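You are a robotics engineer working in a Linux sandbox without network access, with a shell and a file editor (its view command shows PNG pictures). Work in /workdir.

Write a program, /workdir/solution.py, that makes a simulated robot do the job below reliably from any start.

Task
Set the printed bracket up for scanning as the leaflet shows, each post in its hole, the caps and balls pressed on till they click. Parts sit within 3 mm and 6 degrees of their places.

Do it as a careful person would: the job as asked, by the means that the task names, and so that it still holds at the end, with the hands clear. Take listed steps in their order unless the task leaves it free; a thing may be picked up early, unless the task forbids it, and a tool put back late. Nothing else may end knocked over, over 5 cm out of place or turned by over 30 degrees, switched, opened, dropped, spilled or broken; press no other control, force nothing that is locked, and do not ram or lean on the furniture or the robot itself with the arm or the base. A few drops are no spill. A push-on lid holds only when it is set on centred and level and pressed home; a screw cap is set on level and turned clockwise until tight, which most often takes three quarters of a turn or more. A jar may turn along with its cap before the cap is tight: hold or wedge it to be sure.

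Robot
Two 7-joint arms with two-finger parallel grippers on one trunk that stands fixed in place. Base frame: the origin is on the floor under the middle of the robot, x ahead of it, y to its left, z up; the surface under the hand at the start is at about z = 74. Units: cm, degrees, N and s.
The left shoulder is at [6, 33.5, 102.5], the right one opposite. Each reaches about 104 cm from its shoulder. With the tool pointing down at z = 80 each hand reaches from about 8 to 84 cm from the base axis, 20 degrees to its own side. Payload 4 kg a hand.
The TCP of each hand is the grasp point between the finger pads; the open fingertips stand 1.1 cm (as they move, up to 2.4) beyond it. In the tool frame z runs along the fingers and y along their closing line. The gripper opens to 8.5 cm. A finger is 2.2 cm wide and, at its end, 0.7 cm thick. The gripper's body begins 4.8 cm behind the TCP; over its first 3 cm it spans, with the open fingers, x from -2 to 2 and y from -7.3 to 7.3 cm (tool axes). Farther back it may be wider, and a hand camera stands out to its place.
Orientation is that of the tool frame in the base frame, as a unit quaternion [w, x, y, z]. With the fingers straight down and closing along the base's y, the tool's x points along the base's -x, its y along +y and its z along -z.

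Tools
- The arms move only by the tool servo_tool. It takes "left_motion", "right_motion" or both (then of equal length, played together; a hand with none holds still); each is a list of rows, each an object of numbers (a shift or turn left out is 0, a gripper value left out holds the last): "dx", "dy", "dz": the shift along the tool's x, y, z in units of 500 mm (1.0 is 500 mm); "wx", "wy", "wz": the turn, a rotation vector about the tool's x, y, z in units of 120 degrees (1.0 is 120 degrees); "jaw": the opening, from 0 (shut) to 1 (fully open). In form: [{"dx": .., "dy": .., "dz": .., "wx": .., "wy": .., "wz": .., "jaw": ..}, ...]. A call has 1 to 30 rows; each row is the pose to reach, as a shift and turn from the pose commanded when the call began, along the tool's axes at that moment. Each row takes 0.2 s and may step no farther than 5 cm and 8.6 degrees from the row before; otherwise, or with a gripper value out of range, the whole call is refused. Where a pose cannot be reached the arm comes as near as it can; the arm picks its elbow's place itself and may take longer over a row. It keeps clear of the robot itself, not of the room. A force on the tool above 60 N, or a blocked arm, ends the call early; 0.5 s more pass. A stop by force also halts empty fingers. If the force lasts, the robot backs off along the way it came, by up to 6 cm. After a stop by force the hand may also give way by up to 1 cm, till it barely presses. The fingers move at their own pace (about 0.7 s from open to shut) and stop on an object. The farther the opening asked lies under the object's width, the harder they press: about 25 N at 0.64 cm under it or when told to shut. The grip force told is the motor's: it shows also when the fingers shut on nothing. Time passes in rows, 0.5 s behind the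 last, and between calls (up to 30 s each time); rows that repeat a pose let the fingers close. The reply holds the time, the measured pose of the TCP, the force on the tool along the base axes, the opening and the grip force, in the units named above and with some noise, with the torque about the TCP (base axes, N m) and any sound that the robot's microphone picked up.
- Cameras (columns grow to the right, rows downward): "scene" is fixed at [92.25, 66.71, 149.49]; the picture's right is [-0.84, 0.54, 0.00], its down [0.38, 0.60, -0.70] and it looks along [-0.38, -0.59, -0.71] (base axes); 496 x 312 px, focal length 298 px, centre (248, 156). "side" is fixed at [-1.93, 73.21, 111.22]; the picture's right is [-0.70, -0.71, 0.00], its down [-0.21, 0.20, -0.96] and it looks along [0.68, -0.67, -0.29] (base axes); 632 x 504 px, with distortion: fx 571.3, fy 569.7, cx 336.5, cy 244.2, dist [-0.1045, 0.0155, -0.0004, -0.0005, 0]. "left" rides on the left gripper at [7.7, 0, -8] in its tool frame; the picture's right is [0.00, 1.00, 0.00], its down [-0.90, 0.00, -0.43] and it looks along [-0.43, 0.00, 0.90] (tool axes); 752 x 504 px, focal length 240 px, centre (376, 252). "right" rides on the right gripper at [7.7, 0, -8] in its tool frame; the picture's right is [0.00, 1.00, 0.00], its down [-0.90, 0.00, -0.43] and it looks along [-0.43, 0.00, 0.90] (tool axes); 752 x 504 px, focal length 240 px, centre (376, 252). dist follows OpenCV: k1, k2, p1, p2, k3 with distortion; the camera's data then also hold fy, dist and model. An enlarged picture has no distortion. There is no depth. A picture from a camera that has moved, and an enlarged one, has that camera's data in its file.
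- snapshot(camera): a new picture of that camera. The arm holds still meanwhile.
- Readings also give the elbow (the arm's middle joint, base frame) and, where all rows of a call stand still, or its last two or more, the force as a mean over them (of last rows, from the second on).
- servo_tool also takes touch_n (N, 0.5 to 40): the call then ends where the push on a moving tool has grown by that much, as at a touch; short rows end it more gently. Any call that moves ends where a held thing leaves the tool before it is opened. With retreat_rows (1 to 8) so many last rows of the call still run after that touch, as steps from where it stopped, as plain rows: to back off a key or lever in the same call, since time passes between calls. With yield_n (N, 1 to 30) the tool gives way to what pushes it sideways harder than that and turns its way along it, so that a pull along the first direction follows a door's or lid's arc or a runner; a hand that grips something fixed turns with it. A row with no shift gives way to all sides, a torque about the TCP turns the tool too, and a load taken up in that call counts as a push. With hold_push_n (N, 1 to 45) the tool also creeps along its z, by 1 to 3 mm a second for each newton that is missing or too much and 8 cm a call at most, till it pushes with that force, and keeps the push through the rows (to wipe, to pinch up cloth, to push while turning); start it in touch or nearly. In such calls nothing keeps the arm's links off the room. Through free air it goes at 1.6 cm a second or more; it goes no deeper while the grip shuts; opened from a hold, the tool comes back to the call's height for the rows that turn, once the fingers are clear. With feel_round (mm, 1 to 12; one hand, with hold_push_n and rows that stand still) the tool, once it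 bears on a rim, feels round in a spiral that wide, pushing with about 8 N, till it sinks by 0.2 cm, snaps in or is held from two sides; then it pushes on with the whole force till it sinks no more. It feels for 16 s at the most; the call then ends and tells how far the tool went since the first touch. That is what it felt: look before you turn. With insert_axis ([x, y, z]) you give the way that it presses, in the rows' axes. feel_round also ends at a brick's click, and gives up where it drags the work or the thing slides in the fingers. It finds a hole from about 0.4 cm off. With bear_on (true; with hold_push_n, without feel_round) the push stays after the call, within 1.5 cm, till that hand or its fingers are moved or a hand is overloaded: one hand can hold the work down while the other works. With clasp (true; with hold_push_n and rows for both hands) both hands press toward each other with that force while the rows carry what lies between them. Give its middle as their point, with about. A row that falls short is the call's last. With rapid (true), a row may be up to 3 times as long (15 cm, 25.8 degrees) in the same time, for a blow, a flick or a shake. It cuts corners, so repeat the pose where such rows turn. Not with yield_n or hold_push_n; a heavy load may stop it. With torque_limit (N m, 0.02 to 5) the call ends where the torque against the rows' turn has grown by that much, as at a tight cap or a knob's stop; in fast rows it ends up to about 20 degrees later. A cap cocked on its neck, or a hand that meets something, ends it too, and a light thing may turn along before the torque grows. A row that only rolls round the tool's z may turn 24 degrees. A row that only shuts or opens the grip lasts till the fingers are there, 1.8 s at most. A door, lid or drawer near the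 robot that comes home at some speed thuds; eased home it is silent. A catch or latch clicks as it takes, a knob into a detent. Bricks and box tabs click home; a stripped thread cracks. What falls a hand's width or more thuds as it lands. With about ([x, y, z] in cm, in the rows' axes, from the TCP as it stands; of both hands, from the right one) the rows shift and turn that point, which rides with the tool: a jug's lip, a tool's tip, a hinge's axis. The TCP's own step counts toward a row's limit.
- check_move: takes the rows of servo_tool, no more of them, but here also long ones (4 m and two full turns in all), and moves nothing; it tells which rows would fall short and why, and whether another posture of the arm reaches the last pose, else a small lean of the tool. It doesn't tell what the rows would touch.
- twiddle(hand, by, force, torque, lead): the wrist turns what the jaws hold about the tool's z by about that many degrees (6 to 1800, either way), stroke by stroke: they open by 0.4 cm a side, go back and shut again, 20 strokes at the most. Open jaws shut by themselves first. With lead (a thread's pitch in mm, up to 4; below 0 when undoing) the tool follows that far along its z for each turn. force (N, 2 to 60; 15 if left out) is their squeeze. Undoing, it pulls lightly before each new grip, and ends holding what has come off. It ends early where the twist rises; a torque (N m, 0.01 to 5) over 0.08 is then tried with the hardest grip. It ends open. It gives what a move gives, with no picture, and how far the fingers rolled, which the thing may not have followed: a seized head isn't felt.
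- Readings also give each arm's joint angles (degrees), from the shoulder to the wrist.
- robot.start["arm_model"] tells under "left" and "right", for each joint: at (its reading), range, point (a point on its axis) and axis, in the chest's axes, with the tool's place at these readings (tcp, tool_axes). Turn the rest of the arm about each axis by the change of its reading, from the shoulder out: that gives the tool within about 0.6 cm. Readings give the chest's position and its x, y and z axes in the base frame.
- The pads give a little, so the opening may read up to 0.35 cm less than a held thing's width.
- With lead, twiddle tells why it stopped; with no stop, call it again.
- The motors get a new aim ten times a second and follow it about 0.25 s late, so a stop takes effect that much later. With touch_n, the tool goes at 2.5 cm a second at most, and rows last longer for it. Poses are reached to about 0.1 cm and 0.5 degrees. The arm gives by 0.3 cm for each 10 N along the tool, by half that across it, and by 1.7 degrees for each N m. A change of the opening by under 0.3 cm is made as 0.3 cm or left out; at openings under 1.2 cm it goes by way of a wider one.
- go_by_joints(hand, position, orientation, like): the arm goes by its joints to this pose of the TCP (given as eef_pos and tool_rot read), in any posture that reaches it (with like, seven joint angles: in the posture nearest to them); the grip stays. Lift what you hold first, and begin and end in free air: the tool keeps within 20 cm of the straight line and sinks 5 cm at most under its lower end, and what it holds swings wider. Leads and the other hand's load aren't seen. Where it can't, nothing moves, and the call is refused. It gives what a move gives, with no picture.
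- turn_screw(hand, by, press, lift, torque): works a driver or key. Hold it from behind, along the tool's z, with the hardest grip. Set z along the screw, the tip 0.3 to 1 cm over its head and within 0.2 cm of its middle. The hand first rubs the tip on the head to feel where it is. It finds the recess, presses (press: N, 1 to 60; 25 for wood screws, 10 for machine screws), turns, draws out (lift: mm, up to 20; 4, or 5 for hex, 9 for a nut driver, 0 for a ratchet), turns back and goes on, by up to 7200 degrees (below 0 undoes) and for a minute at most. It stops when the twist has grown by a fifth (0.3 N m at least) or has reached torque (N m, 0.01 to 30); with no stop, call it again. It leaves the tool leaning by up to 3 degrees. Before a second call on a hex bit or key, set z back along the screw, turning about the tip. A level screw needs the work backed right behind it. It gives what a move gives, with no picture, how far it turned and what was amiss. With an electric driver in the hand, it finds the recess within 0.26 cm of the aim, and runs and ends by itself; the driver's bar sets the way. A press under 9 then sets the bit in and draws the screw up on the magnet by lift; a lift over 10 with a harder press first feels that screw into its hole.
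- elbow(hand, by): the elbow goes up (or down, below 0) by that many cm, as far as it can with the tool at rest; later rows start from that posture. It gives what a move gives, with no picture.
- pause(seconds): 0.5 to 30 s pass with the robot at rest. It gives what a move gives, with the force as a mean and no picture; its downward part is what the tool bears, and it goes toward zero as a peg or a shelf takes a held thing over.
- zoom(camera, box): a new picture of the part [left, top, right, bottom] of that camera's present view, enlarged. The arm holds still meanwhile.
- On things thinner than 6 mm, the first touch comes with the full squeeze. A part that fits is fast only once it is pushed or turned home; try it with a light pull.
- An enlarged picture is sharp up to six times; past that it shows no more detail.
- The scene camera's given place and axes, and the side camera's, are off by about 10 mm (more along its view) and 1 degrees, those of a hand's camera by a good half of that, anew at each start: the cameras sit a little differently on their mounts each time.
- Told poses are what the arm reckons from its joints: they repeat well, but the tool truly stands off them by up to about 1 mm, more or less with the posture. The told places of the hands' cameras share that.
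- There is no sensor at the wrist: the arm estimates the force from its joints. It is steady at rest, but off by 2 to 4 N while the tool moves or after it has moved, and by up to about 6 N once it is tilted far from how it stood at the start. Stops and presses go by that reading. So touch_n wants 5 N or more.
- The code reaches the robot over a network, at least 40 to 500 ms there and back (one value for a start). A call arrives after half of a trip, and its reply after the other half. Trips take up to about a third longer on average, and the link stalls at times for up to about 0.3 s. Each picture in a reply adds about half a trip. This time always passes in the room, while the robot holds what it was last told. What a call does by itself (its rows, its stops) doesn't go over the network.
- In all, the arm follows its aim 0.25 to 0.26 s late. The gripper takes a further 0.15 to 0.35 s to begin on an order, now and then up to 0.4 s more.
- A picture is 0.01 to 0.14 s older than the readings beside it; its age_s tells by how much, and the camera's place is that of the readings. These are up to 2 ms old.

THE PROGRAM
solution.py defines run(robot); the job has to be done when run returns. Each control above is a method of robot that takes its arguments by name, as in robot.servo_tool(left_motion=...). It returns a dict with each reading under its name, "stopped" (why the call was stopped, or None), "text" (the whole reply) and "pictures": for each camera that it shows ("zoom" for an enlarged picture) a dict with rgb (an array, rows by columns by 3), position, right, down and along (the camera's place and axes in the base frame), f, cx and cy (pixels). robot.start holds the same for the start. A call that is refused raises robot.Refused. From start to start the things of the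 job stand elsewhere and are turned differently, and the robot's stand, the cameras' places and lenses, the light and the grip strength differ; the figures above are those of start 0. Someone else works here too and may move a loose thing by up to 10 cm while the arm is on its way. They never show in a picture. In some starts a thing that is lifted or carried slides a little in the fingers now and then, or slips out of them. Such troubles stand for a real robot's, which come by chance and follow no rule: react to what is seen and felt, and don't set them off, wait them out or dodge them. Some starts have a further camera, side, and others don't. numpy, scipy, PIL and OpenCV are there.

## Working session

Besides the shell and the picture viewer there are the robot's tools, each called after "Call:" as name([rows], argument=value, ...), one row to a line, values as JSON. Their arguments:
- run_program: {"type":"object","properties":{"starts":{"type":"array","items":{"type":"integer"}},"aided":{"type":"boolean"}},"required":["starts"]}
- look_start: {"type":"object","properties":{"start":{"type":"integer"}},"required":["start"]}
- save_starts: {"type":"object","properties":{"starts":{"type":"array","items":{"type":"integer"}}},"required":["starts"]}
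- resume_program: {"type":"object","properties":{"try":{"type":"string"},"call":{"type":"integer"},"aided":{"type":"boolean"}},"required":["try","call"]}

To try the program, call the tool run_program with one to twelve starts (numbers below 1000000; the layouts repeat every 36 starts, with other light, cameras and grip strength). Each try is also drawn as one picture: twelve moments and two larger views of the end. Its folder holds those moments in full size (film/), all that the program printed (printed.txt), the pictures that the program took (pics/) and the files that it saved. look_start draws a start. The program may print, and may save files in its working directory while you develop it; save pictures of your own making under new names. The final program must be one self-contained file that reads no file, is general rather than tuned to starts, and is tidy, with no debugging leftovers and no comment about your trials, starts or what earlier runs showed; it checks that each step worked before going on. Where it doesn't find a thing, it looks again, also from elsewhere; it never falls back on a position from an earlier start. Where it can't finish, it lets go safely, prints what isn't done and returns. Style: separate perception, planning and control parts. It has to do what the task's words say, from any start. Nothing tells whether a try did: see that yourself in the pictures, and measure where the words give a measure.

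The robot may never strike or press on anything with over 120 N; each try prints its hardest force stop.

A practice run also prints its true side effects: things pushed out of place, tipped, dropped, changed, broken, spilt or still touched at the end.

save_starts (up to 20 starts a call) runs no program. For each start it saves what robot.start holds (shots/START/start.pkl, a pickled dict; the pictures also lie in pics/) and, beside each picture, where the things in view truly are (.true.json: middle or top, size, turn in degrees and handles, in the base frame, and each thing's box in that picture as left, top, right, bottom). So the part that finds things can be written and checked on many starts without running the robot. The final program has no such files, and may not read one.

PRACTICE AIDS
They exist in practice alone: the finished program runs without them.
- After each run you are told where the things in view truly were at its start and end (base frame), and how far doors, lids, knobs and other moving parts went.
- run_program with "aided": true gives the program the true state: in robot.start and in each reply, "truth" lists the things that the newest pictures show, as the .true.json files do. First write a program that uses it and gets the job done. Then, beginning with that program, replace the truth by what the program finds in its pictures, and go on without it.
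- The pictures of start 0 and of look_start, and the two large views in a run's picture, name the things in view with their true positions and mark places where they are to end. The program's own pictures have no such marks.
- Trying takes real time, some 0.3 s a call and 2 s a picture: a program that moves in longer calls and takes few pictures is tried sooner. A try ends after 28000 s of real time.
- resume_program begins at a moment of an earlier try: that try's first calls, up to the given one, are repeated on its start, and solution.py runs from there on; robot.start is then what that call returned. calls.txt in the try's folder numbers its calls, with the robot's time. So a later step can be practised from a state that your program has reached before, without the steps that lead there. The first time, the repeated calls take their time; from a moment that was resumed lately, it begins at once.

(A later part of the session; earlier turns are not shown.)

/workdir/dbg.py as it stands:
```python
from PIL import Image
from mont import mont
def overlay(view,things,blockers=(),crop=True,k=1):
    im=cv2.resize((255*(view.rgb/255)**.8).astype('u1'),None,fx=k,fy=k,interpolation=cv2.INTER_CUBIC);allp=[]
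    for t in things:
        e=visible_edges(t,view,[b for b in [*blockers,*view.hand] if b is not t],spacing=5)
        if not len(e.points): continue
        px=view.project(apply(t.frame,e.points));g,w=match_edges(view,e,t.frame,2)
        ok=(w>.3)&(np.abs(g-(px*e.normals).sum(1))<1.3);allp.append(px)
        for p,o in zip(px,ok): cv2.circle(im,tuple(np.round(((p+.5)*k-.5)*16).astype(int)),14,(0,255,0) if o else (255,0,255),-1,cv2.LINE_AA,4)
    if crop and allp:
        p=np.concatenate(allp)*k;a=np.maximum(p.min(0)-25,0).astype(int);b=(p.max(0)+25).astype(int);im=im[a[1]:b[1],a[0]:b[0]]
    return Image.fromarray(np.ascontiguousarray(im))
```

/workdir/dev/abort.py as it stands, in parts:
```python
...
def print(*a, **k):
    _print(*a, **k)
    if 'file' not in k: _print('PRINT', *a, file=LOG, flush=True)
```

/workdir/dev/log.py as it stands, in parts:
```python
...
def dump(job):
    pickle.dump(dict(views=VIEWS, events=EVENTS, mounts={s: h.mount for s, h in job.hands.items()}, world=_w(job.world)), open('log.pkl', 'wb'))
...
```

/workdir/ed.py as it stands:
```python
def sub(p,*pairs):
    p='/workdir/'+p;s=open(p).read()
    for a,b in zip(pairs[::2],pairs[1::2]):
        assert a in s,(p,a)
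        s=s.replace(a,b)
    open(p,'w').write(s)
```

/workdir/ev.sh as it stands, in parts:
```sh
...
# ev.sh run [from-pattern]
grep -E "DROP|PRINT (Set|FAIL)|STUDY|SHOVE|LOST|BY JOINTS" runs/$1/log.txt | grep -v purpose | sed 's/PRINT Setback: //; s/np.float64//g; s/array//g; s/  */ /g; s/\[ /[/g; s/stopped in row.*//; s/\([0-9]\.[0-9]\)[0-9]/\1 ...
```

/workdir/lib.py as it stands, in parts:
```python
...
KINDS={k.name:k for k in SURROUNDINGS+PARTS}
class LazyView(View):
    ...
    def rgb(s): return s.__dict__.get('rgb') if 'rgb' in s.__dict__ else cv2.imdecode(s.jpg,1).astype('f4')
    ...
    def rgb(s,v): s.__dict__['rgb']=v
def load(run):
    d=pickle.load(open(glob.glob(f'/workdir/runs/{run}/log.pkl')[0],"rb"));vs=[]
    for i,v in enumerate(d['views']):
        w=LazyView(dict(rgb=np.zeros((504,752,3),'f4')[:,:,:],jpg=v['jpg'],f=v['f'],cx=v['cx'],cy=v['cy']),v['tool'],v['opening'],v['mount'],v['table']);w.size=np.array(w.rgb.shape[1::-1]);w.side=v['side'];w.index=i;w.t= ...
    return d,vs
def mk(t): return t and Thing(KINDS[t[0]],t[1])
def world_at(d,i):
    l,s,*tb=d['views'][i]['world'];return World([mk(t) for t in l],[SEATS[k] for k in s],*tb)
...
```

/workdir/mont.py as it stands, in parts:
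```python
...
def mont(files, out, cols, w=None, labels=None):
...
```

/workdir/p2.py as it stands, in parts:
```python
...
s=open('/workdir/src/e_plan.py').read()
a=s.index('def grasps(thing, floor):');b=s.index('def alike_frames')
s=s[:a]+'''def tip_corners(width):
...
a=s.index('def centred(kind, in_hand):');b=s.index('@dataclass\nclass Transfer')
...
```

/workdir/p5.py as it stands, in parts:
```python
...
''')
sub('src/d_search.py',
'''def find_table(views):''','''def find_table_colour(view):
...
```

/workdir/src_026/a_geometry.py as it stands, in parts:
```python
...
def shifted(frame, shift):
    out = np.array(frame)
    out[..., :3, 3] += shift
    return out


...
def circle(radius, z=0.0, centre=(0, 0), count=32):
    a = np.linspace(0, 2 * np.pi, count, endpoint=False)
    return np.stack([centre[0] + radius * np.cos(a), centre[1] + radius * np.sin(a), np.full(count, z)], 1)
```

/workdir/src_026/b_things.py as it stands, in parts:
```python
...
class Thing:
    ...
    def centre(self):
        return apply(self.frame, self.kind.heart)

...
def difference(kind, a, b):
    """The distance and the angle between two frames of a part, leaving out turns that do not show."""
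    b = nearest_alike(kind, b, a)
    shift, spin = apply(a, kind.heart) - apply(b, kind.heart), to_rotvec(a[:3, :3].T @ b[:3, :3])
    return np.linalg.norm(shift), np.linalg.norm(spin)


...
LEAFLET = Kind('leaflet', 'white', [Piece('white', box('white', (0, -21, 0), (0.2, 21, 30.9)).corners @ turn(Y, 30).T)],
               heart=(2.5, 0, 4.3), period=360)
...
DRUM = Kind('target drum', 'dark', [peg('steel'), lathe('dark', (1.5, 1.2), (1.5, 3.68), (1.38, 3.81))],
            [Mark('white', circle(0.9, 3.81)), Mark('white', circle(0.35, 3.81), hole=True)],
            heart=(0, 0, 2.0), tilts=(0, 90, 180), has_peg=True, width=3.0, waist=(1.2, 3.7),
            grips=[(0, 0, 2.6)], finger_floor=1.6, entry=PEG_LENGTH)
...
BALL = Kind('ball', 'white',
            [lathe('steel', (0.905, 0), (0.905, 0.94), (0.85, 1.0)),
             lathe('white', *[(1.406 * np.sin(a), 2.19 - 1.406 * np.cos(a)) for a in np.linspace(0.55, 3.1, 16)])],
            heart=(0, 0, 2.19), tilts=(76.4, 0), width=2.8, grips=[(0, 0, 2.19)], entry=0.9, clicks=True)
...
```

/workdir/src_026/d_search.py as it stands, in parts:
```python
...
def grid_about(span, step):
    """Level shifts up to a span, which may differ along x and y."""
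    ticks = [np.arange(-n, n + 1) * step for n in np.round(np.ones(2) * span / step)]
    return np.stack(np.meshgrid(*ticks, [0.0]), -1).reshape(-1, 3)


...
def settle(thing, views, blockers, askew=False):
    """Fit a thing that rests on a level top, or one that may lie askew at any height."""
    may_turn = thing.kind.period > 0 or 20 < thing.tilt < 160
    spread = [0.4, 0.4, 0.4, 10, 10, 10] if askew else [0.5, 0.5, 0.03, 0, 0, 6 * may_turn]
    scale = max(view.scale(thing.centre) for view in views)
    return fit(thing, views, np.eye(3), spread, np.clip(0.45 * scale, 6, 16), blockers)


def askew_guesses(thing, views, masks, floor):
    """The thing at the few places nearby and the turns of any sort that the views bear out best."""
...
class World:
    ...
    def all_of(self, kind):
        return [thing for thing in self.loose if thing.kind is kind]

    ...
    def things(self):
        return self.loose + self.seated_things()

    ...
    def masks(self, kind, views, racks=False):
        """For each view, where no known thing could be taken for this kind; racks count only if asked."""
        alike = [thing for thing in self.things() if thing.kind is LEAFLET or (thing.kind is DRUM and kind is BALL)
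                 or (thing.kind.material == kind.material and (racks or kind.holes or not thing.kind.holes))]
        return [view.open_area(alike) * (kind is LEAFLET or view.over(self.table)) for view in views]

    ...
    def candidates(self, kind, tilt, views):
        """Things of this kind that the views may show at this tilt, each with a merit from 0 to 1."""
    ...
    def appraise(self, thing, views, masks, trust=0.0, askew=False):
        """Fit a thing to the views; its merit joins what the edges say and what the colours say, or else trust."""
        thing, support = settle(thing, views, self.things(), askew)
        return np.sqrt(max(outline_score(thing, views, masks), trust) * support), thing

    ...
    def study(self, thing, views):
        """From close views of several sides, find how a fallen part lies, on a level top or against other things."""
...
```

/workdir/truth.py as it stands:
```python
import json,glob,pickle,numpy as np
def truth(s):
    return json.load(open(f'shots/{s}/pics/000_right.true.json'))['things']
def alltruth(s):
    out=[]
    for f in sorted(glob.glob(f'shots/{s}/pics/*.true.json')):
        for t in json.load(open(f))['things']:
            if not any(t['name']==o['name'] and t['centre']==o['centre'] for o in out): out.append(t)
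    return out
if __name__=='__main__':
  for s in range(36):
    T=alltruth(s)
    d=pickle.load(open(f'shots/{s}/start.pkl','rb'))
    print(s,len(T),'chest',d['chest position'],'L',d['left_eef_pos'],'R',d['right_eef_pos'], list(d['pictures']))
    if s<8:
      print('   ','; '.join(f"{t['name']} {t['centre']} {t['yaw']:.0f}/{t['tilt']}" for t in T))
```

```bash
cd /workdir && for s in 45 47 48 49; do echo "== $s"; grep -nE "^SEAT" runs/028_start$s/log.txt | awk '{print $2$4}' | sed 's/#.*//' | uniq -c | awk '{printf "%s:%s ", $2, $1}'; echo; done
awk '/^SEAT 5 /,0' runs/028_start45/log.txt | grep -E "SEAT|DROP|PRINT|STUDY|SHOVE|LOST|way|found|refind" | sed 's/np.float64//g; s/array//g; s/  */ /g; s/\[ /[/g' | cut -c1-130 | head -60
```

```text
== 45
0post:2 1post:2 2post:4 3post:2 4post:2 5:8 
== 47
0post:2 1post:2 2post:2 3post:2 4post:2 5:4 6:3 7:2 8:2 9drum:2 10stem:2 11stem:2 12stem:3 13:2 14:2 15:8 
== 48
0post:2 1post:3 2post:2 3post:2 4post:2 5:2 6:2 7:2 8:8 9drum:2 10stem:2 11stem:2 12stem:2 13:2 14:2 15:2 
== 49
0post:2 1post:2 2post:3 3post:2 4post:2 5:2 6:2 7:2 8:2 9drum:2 10stem:2 11stem:2 12stem:8 13:2 14:2 
SEAT 5 bracket #0 real 1130
 way left cost1.5 tilt20 at[72.76 37.5 77.76] open5.8 
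 refind bracket [72.76 37.11 74.8 ] [-0.05 0. 0.03] rot[0. 0. 0.09] merit0.91/0.91
 refind bracket [72.71 37.11 74.82] [-0.03 -0.04 0.03] rot[0. 0. -0.03] merit0.87/0.87
 DROP bracket 4.3 [69.92 -5.44 90.96]
PRINT Setback: dropped on purpose.
SEAT 5 bracket #1 real 1168
 found bracket[78.6 -4.2 74.8]/0 missing []
 way None
 STUDY bracket [78.63 -4.2 74.8 ] 0 -> [] 0.87
 found bracket[78.6 -4.2 74.8]/0 missing []
 way None
 STUDY bracket [78.6 -4.2 74.8] 0 -> [] 0.58
PRINT Setback: no bracket is in sight.
SEAT 5 bracket #2 real 1565
 found bracket[86.8 18. 74.8]/0 missing []
 way left cost1.9 tilt20 at[86.39 18.05 77.77] open5.8 STOPOVER
 refind bracket [86.77 17.95 74.8 ] GONE merit0.06/0.05
PRINT Setback: no bracket is in sight.
SEAT 5 bracket #3 real 1915
PRINT Setback: no bracket is in sight.
SEAT 5 bracket #4 real 2068
PRINT Setback: no bracket is in sight.
SEAT 5 bracket #5 real 2222
 found bracket[76. -1.2 77. ]/0 missing []
 way right cost1.0 tilt20 at[75.8 -1.55 79.93] open5.8 STOPOVER
 STUDY bracket [75.99 -1.22 76.97] 0 -> [] 0.67
PRINT Setback: no bracket is in sight.
SEAT 5 bracket #6 real 2410
PRINT Setback: no bracket is in sight.
SEAT 5 bracket #7 real 2545
PRINT Setback: no bracket is in sight.
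PRINT FAILED 5 bracket
PRINT Not done: step 3, a bracket is not on its seat.
PRINT Not done: step 4, a strap is not on its seat.
PRINT Not done: step 5, a cap is not on its seat.
PRINT Not done: step 5, a cap is not on its seat.
PRINT Not done: step 6, a target drum is not on its seat.
PRINT Not done: step 7, a short stem is not on its seat.
PRINT Not done: step 7, a long stem is not on its seat.
PRINT Not done: step 7, a long stem is not on its seat.
PRINT Not done: step 8, a ball is not on its seat.
PRINT Not done: step 8, a ball is not on its seat.
PRINT Not done: step 8, a ball is not on its seat.
PRINT 5 of 16 parts are on their seats.
PRINT real 2667
```

```bash
cd /workdir && python - <<'E'
exec(open('lib.py').read())
from PIL import Image
ims=[]
for r,name in (('028_start45','bracket'),('028_start47','ball'),('028_start48','cap'),('028_start49','long stem')):
    d,vs=load(r)
    ev=[e for e in d['events'] if e[0]=='study' and e[2][0]==name]
    idx=[e[1] for e in ev]
    print(r,idx[-30:])
    sel={'028_start45':idx[:3],}.get(r,idx[-3:])
    ims+= [Image.fromarray(vs[i].rgb.astype('u1')) for i in sel]
mont(ims,'v/a.png',3,440)
E
```

```text
028_start45 [133, 134, 135, 143, 144, 145, 225, 226, 227]
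028_start47 [402, 403, 404, 406, 407, 408, 410, 411, 412, 431, 432, 433, 448, 449, 450, 467, 468, 469, 483, 484, 485, 501, 502, 503, 522, 523, 524, 532, 533, 534]
028_start48 [150, 151, 152, 169, 170, 171, 174, 175, 176, 179, 180, 181, 184, 185, 186, 189, 190, 191, 194, 195, 196, 199, 200, 201]
028_start49 [245, 246, 247, 253, 254, 255, 282, 283, 284, 297, 298, 299, 315, 316, 317, 330, 331, 332, 348, 349, 350, 366, 367, 368, 384, 385, 386, 402, 403, 404]
```

View /workdir/v/a.png

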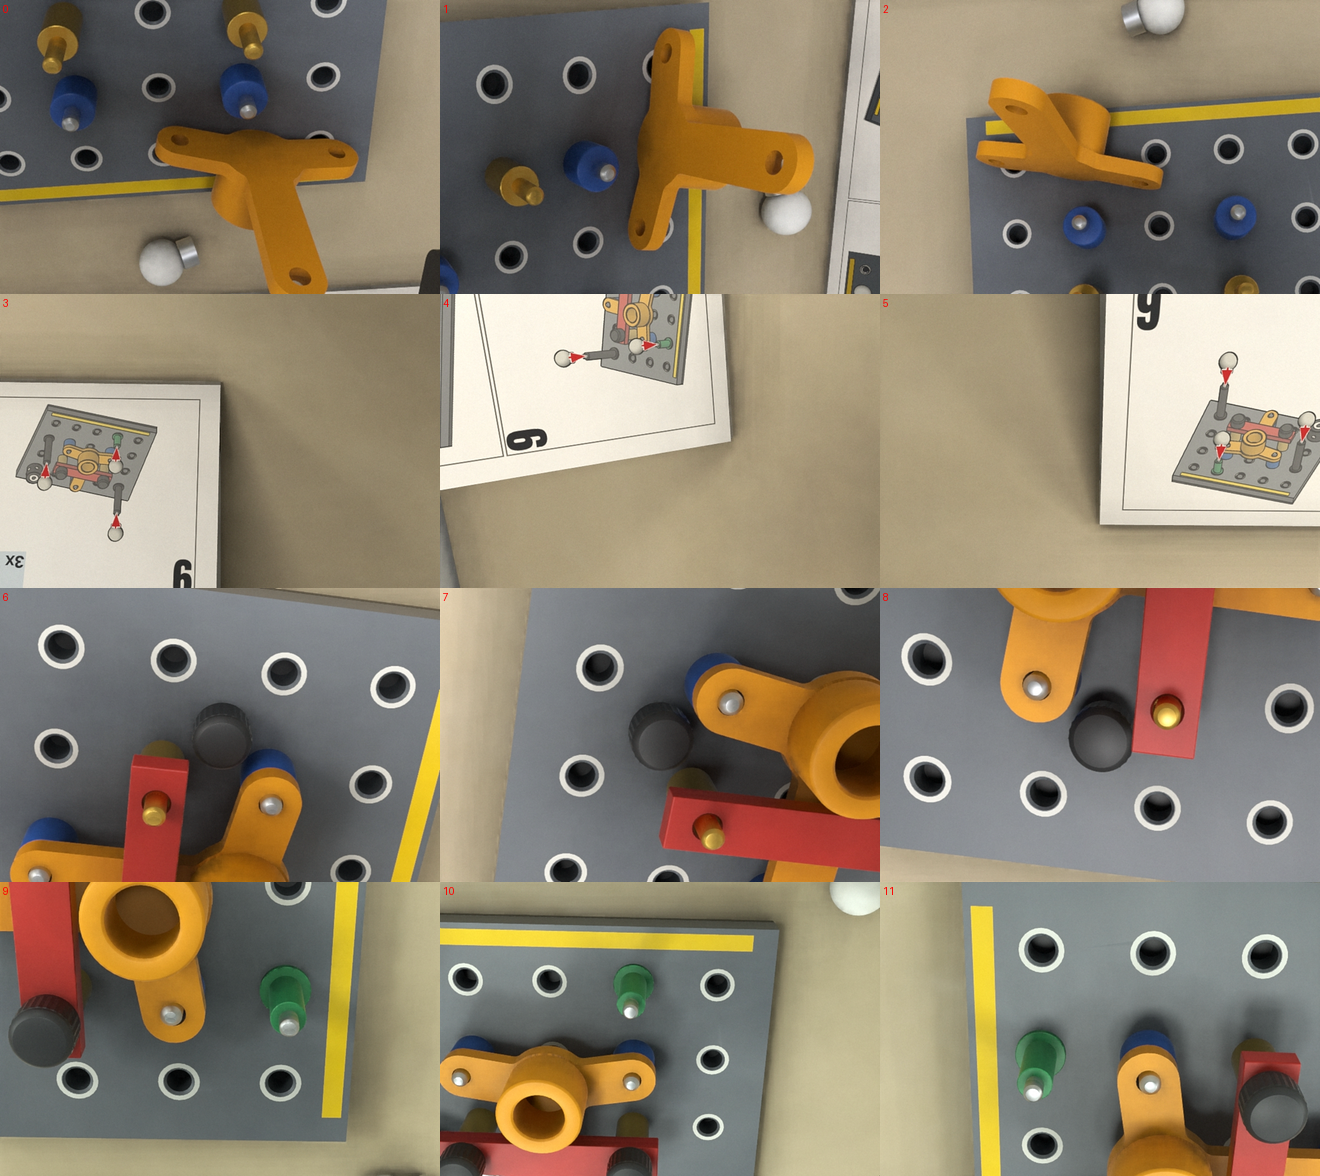

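```bash
cd /workdir && f() { awk "/^SEAT $2 /,0" runs/028_start$1/log.txt | grep -E "SEAT|DROP|PRINT Set|STUDY|SHOVE|LOST|way|found|refind|on seat" | sed 's/np.float64//g; s/array//g; s/  */ /g; s/\[ /[/g; s/PRINT Setback: //; s/ real.*//; s/ rot\[[^]]*\]//; s/ missing.*//; s/\([0-9]\.[0-9]\)[0-9]/\1/g' | cut -c1-100 | head -$3 | tr '\n' ';'; echo; echo; }; f 47 15 45; f 48 8 24; f 49 12 32
```

```text
SEAT 15 ball #0; found ball[98.7 22.3 76.2]/0; way None; STUDY ball [98.6 22.2 76.1] 0 -> [] 0.4; found ball[98.2 22.2 75.4]/76; way None; STUDY ball [98.1 22.2 75.4 ] 76 -> [] 0.4; found ball[100.8 22.2 75.4]/76; way None; STUDY ball [100.7 22.2 75.4 ] 76 -> [] 0.4; found ball[85.1 22.1 76.2]/0; way left cost3.1 tilt20 at[84.6 22.3 77.3] open4.6 ; refind ball [85.0 22.1 76.1] GONE merit0.1/0.2; found ball[93.5 22. 75.4]/76; way None; STUDY ball [93.4 22. 75.4 ] 76 -> [] 0.5; found ball[85.2 22. 75.4]/76; way None; STUDY ball [85.2 22.0 75.4 ] 76 -> [] 0.4; found ball[85.3 22.1 75.4]/76; way None; STUDY ball [85.3 22.0 75.4 ] 76 -> [(([98.9, 26.3, 75.4 ]), 76)] 0.4; way None; SHOVE [98.9 26.3 75.4 ] None;there is no way to take a ball.;SEAT 15 ball #1; found ball[62.5 6.6 77.4]/76; way right cost2.3 tilt0 at[62.4 6.5 78.6] open4.6 STOPOVER; STUDY ball [62.4 6.5 77.4] 76 -> [] 0.2; found ball[48.2 1.7 78.2]/0; way None; STUDY ball [48.1 1.7 78.2] 0 -> [] 0.4; found ball[47.7 1.5 77.4]/76; way None; STUDY ball [47.7 1.5 77.4] 76 -> [] 0.5; found ball[85.1 22. 76.2]/0;no ball is in sight.;SEAT 15 ball #2; way left cost5.1 tilt20 at[84.7 22.2 77.3] open4.6 ; refind ball [85.1 22.0 76.1] GONE merit0.1/0.2; found ball[58.3 3.7 78.2]/0; way None; STUDY ball [58.2 3.6 78.2] 0 -> [] 0.5; found ball[85.2 22.1 75.4]/76; way None;

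SEAT 8 cap #0; way left cost0.4 tilt10 at[47.6 27.6 76.8] open4.0 ; refind cap [47.4 27.7 74.8 ] [0.0 0.0 0. ] merit0.9/0.9; refind cap [47.5 27.8 74.8 ] [-0.0 0.0 0.0] merit0.8/0.8; DROP cap 2.4 [63.2 -3.5 85.5];dropped on purpose.;SEAT 8 cap #1; on seat cap None sup0.0/0.1; found cap[62.5 -1.9 76.9]/0; way None; STUDY cap [62.5 -1.8 76.8] 0 -> [(([62.6, -1.8, 76.8]), 0)] 0.6; way None; SHOVE [62.6 -1.8 76.8] None;there is no way to take a cap.;SEAT 8 cap #2; on seat cap None sup0.1/0.2; found cap[62.7 -1.8 76.9]/0; way None; STUDY cap [62.7 -1.7 76.8] 0 -> [(([62.6, -1.8, 76.8]), 0)] 0.6; way None; SHOVE [62.6 -1.8 76.8] None;there is no way to take a cap.;SEAT 8 cap #3; on seat cap None sup0.1/0.2;

SEAT 12 long stem #0; way None; STUDY long stem [45.6 -13.0 76.9] 93 -> [(([45.6, -13.1, 76.9 ]), 93)] 0.7; way None; SHOVE [45.6 -13.1 76.9 ] ('right', ([49.3 , -18.7 , 80.0]), ([48.5 , -15.7 , 80.0]));there is no way to take a long stem.;SEAT 12 long stem #1; found long stem[44.7 -13.6 76.9]/93; way None; STUDY long stem [44.6 -13.5 76.9] 93 -> [] 0.7; found long stem[44.7 -13.5 76.9]/93; way None; STUDY long stem [44.6 -13.5 76.9] 93 -> [] 0.6; found long stem[44.7 -13.5 76.9]/93; way None; STUDY long stem [44.7 -13.5 76.9] 93 -> [] 0.7; found long stem[44.7 -13.4 76.9]/93; way None; STUDY long stem [44.6 -13.4 76.9] 93 -> [] 0.7; found long stem[49.9 -15.2 81.5]/0; way right cost0.0 tilt0 at[49.8 -15.2 82.8] open3.1 ; STUDY long stem [49.8 -15.2 81.5] 0 -> [(([44.7, -13.5, 76.9 ]), 93)] 0.7; way None; SHOVE [44.7 -13.5 76.9 ] ('right', ([49.5, -18.5, 80.0]), ([48.0, -15.8, 80.0]));there is no way to take a long stem.;SEAT 12 long stem #2; found long stem[47.8 -14.8 81.5]/0; way right cost1.0 tilt0 at[47.7 -14.7 82.8] open3.1 ; refind long stem [47.7 -14.7 81.5] GONE merit0.1/0.1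; found long stem[84.7 52.2 79.4]/0; way left cost1.6 tilt20 at[84.2 52.0 80.6] open3.1 ; refind long stem [84.7 52.2 79.4 ] GONE merit0.0/0.0;
```

```bash
cd /workdir && python - <<'E'
exec(open('lib.py').read())
from PIL import Image
ims=[]
d,vs=load('028_start47'); ims+=[Image.fromarray(vs[i].rgb.astype('u1')) for i in (402,403,404)]
d,vs=load('028_start49'); ims+=[Image.fromarray(vs[i].rgb.astype('u1')) for i in (245,246,247)]
mont(ims,'v/a.png',3,440)
E
```

```text
(no output)
```

View /workdir/v/a.png

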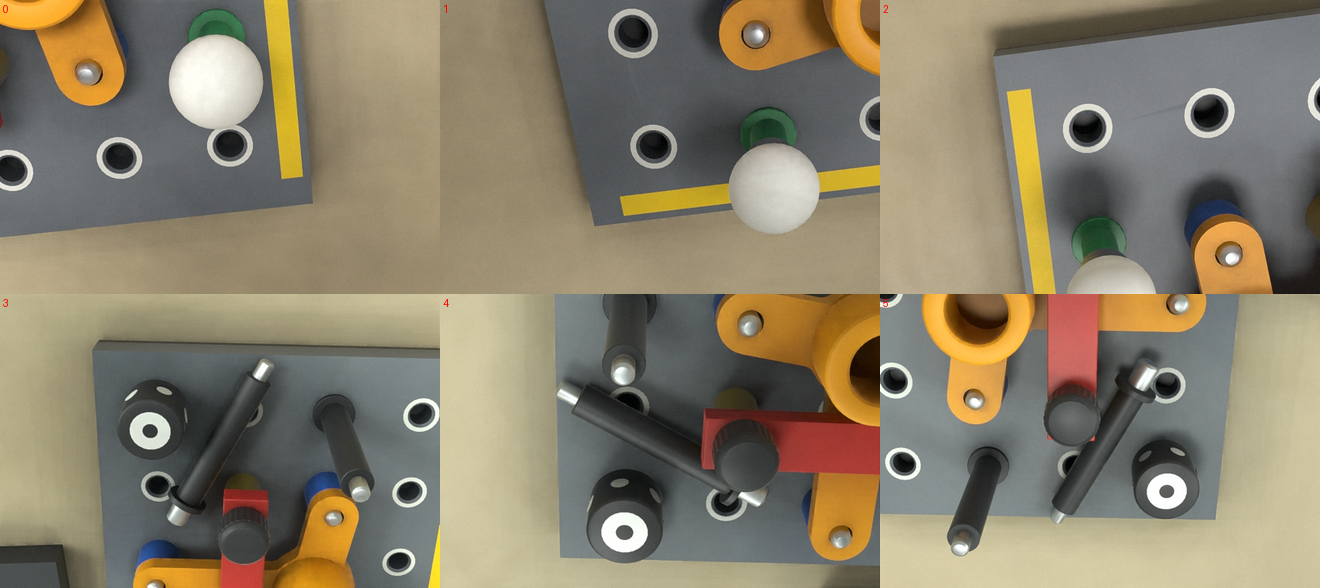

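```bash
cd /workdir && awk '/^SEAT 15 /,0' runs/028_start47/log.txt | grep -nE "SEAT|touch_n|SHOVE.*(left|right)|LOST|heard|refind ball.*rot|STUDY.*\(\(|in hand" | sed 's/np.float64//g; s/array//g; s/  */ /g; s/\[ /[/g; s/ real.*//; s/ rot\[[^]]*\]//;s/\([0-9]\.[0-9]\)[0-9]/\1/g' | cut -c1-150 | head -40
```

```text
1:SEAT 15 ball #0
193:SEAT 15 ball #1
305:SEAT 15 ball #2
376:SEAT 15 ball #3
419:SEAT 15 ball #4
508:SEAT 15 ball #5
559:SEAT 15 ball #6
585: refind ball [58.2 6.4 81.3 ] [-0.0 -0.1 -0. ] merit0.8/0.8
588: t4262 r n4 {'touch_n': 8.0} at[58.3 5.8 82.5] e[-0.0 0.0 0.0] r0.3 w4.6 g0.1 F[1.1, -0.2, 0.5]
590: refind ball [58.2 6.3 81.2] [0. -0.0 -0. ] merit0.4/0.4
597: in hand ball [-0.0 0.0 -0.0] sup0.7/0.7/0.8/0.7/0.1
602:SEAT 15 ball #7
```

```bash
cd /workdir && awk '/^SEAT 15 /,0' runs/028_start47/log.txt | sed -n '508,625p' | grep -vE "view|  t[0-9]+ [lr] n[0-9]+ +at" | sed 's/np.float64//g; s/array//g; s/  */ /g; s/\[ /[/g; s/ real.*//; s/ rot\[[^]]*\]//;s/\([0-9]\.[0-9]\)[0-9]/\1/g' | cut -c1-130
```

```text
SEAT 15 ball #5
 way None
 STUDY ball [85.2 22.0 75.4 ] 76 -> [] 0.4
 BY JOINTS left [66.2 22.7 98. ] [8.5 44.8 -2.4 51.4 1.6 83.5 169.3]
 BY JOINTS left [67.1 32.0 98. ] [-8.1 26.1 -13. 95.5 14.3 27.8 167.1]
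 BY JOINTS right [67.5 -32.0 98. ] [-8. 26.7 -13.3 94. 14.7 29.2 167.2]
 found ball[85.1 22.1 76.2]/0 missing []
PRINT Setback: no ball is in sight.
SEAT 15 ball #6
 way left cost6.3 tilt20 at[84.7 22.3 77.3] open4.6 STOPOVER
 refind ball [85.0 22.1 76.1] GONE merit0.1/0.2
 found ball[58.3 3.6 78.2]/0 missing []
 way None
 BY JOINTS left [53.3 3.5 98. ] [30.1 37.1 -3.4 66.2 2.3 77.1 146.9]
 STUDY ball [58.3 3.5 78.2] 0 -> [(([58.2, 6.4, 81.3 ]), 1)] 0.7
 way right cost0.3 tilt0 at[58.3 5.9 82.5] open4.6 
 refind ball [58.2 6.4 81.3 ] [-0.0 -0.1 -0. ] merit0.8/0.8
 t4262 r n4 {'touch_n': 8.0} at[58.3 5.8 82.5] e[-0.0 0.0 0.0] r0.3 w4.6 g0.1 F[1.1, -0.2, 0.5]
 refind ball [58.2 6.3 81.2] [0. -0.0 -0. ] merit0.4/0.4
 refind hole plate [54.8 -0.2 76.0] [0.0 -0.1 0. ] merit0.8/0.8
 in hand ball [-0.0 0.0 -0.0] sup0.7/0.7/0.8/0.7/0.1
 plate [0.0 -0.0 0.0] sup0.8
 DROP ball 2.9 [64.2 -5.8 89.6]
PRINT Setback: dropped on purpose.
SEAT 15 ball #7
 plate [0. 0. 0.1] sup0.8
 on seat ball None sup0.0/0.1
 found ball[87.1 23.4 76.2]/0 missing []
 way left cost6.4 tilt38 at[86.6 24.0 77.1] open4.6 
 STUDY ball [87.0 23.4 76.1] 0 -> [(([91.6, 21.8, 75.4 ]), 76)] 0.5
 way None
 SHOVE [91.6 21.8 75.4 ] None
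PRINT Setback: there is no way to take a ball.
PRINT FAILED 15 ball
```

```bash
cd /workdir && cat dev/part.py | head -40; python - <<'E'
exec(open('lib.py').read())
from PIL import Image
ims=[]
d,vs=load('028_start47')
ev=[e for e in d['events'] if e[0]=='study' and e[2][0]=='ball']
for e in ev[::3]: print(e[1], mk(e[2]).centre, end='; ')
sel=[e[1] for e in ev if 47<mk(e[2]).centre[0]<49][:3]+[532,533,534]
for i in sel:
    W=world_at(d,i); m=W.masks(BALL,[vs[i]])[0]
    ims.append(Image.fromarray((vs[i].rgb*(0.45+0.55*m[...,None])).astype('u1')))
mont(ims,'v/a.png',3,440)
E
```

```text
ONLY = [3, 7, 10, 11, 12, 13, 14, 15]
def assemble(self):
    for i in ONLY:
        if not self.persist(self.place, SEATS[i]): return
    self.persist(self.inspect)
Job.assemble = assemble
276 [ 79.29 -18.48  75.4 ]; 279 [ 72.34 -21.22  75.4 ]; 282 [69.84 -1.85 75.4 ]; 304 [62.36 12.39 76.19]; 324 [98.69 22.27 76.19]; 330 [98.16 22.23 75.4 ]; 336 [100.78  22.24  75.4 ]; 353 [93.49 22.   75.4 ]; 368 [85.22 22.01 75.4 ]; 385 [85.32 22.05 75.4 ]; 402 [62.49  6.56 77.42]; 406 [48.17  1.75 78.21]; 410 [47.73  1.53 77.42]; 431 [58.26  3.66 78.21]; 448 [85.24 22.06 75.4 ]; 467 [ 98.27 -17.45  75.4 ]; 483 [85.23 22.01 75.4 ]; 501 [85.2  22.05 75.4 ]; 522 [58.32  3.58 78.21]; 532 [87.07 23.42 76.19]; 
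```

View /workdir/v/a.png

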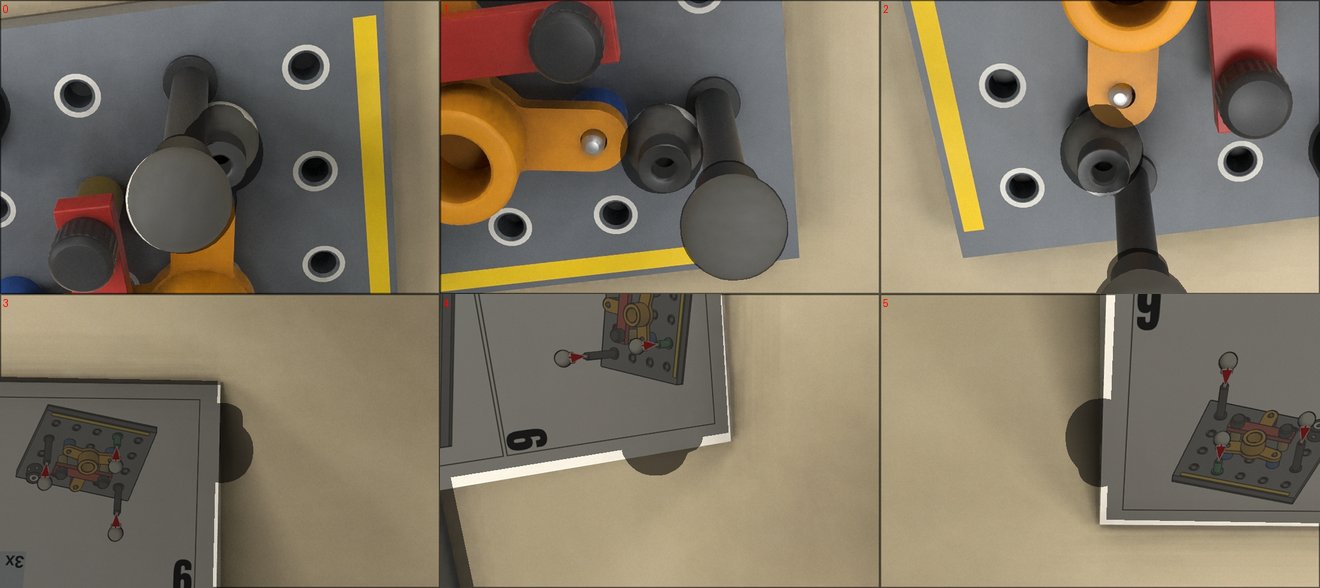

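```bash
cd /workdir && python - <<'E'
from ed import sub
sub('src/d_search.py',
'''        alike = [thing for thing in self.things() if thing.kind is LEAFLET or (thing.kind is DRUM and kind is BALL)
                 or (thing.kind.material == kind.material and (racks or kind.holes or not thing.kind.holes))]
''',
'''        alike = [thing for thing in self.things() if (thing.kind is DRUM and kind is BALL)
                 or (thing.kind.material == kind.material and (racks or kind.holes or not thing.kind.holes))]
        alike += [Thing(LEAFLET, shifted(leaflet.frame, shift)) for leaflet in self.all_of(LEAFLET)
                  for shift in circle(0.9, count=4)]
''',
'''        thing, support = settle(thing, views, self.things(), askew)
        return''',
'''        known = self.things()
        thing, support = settle(thing, views, known, askew)
        if any(other.kind is thing.kind and np.linalg.norm(other.centre - thing.centre) < 1 for other in known):
            return 0.0, thing
        return''')
E
cat > tst2.py <<'E'
exec(open('lib.py').read())
from PIL import Image
ims=[]
d,vs=load('028_start47')
ev=[e for e in d['events'] if e[0]=='study' and e[2][0]=='ball']
for e in ev[::3]:
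    i=e[1]
    if i not in (406,410,431,522,532,448,385): continue
    W=world_at(d,i); th=min(W.all_of(BALL),key=lambda t:np.linalg.norm(t.centre-mk(e[2]).centre))
    M=[]; ap=W.appraise
    def appraise(*a,**k):
        r=ap(*a,**k); M.append(r); return r
    W.appraise=appraise
    W.study(th,vs[i:i+3])
    m,t=max(M,key=lambda x:x[0]); print(i,th.centre,'->',round(m,2),t.centre,round(t.tilt),[ (x.centre,round(x.tilt)) for x in W.all_of(BALL)])
    if i in (406,410): ims+=[overlay(vs[j],[t]) for j in range(i,i+3)]
mont(ims,'v/a.png',6,220)
E
python tst2.py
```

```text
385 [85.32 22.05 75.4 ] -> 0.0 [85.06 22.03 75.7 ] 120 []
406 [48.17  1.75 78.21] -> 0.42 [48.04  1.69 77.49] 2 []
410 [47.73  1.53 77.42] -> 0.35 [47.87  1.7  77.87] 14 []
431 [58.26  3.66 78.21] -> 0.14 [52.87  5.9  78.21] 0 []
448 [85.24 22.06 75.4 ] -> 0.0 [85.05 22.04 75.68] 156 []
522 [58.32  3.58 78.21] -> 0.24 [49.79  4.8  78.21] 0 []
532 [87.07 23.42 76.19] -> 0.0 [85.13 22.05 75.54] 91 []
```

View /workdir/v/a.png

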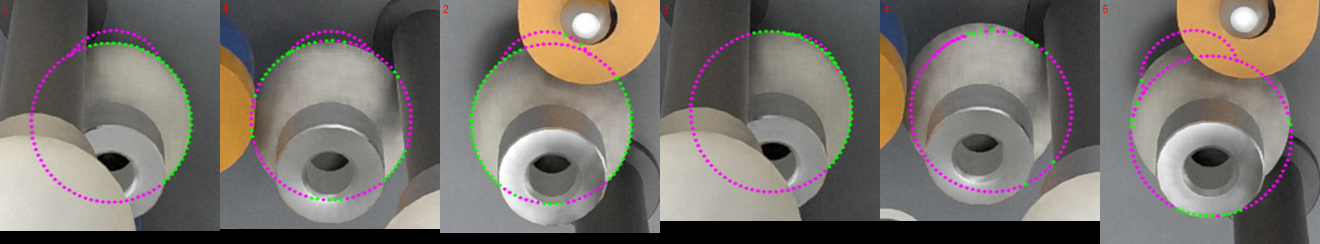

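```bash
cd /workdir && cat > tst3.py <<'E'
exec(open('lib.py').read())
import sys,re
out=[]
for r in sys.argv[2:]:
    d,vs=load(r)
    ev=[e for e in d['events'] if e[0]=='study']
    for e in ev[::3]:
        if e[3]: continue
        i=e[1]; W=world_at(d,i); k=KINDS[e[2][0]]
        if not W.all_of(k): continue
        th=min(W.all_of(k),key=lambda t:np.linalg.norm(t.centre-mk(e[2]).centre))
        W.loose.remove(th); views=vs[i:i+3]; masks=W.masks(k,views)
        floor=W.floor(th.centre+grid_about(2,1)).min()
        resting=[(m+.08,s) for tilt in k.tilts for m,s in W.candidates(k,tilt,views)]
        askew=[W.appraise(g,views,masks,askew=True) for g in askew_guesses(th,views,masks,floor)]
        askew=[(m,s) for m,s in askew if not any(np.less(difference(k,s.frame,o.frame),(.8,3)).all() for _,o in resting)]
        m,t=max(resting+askew,key=lambda x:x[0])
        out.append((r,i,k.name,m,t.frame))
        for v in views: v._maps.clear(); v.__dict__.pop('smooth',0); v.__dict__.pop('tints',0)
pickle.dump(out,open(sys.argv[1],'wb'))
E
ls -d runs/017* runs/028* | tr '\n' ' '; export OMP_NUM_THREADS=1 OPENBLAS_NUM_THREADS=1; (python tst3.py s1.pkl 028_start42 028_start45 028_start46 028_start47 028_start48 028_start49 & python tst3.py s2.pkl $(ls runs | grep ^017); wait); python - <<'E'
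import pickle
for f in ('s1.pkl','s2.pkl'):
    o=pickle.load(open('/workdir/'+f,'rb')); print(len(o), [(r[-2:],i,k,round(float(m),2)) for r,i,k,m,_ in o if m>.33])
E
```

```text
runs/017_start15 runs/017_start16 runs/017_start17 runs/017_start18 runs/017_start19 runs/017_start20 runs/028_start42 runs/028_start45 runs/028_start46 runs/028_start47 runs/028_start48 runs/028_start49 39 [('45', 133, 'bracket', 0.42), ('45', 143, 'bracket', 0.38), ('45', 225, 'bracket', 0.39), ('46', 182, 'target drum', 0.35), ('46', 263, 'target drum', 0.33), ('46', 299, 'target drum', 0.34), ('47', 402, 'ball', 0.33), ('47', 406, 'ball', 0.42), ('47', 410, 'ball', 0.39), ('49', 229, 'long stem', 0.37), ('49', 233, 'long stem', 0.35), ('49', 237, 'long stem', 0.38), ('49', 245, 'long stem', 0.37), ('49', 282, 'long stem', 0.41), ('49', 297, 'long stem', 0.38), ('49', 402, 'long stem', 0.34)]
4 [('18', 342, 'long stem', 0.34)]
```

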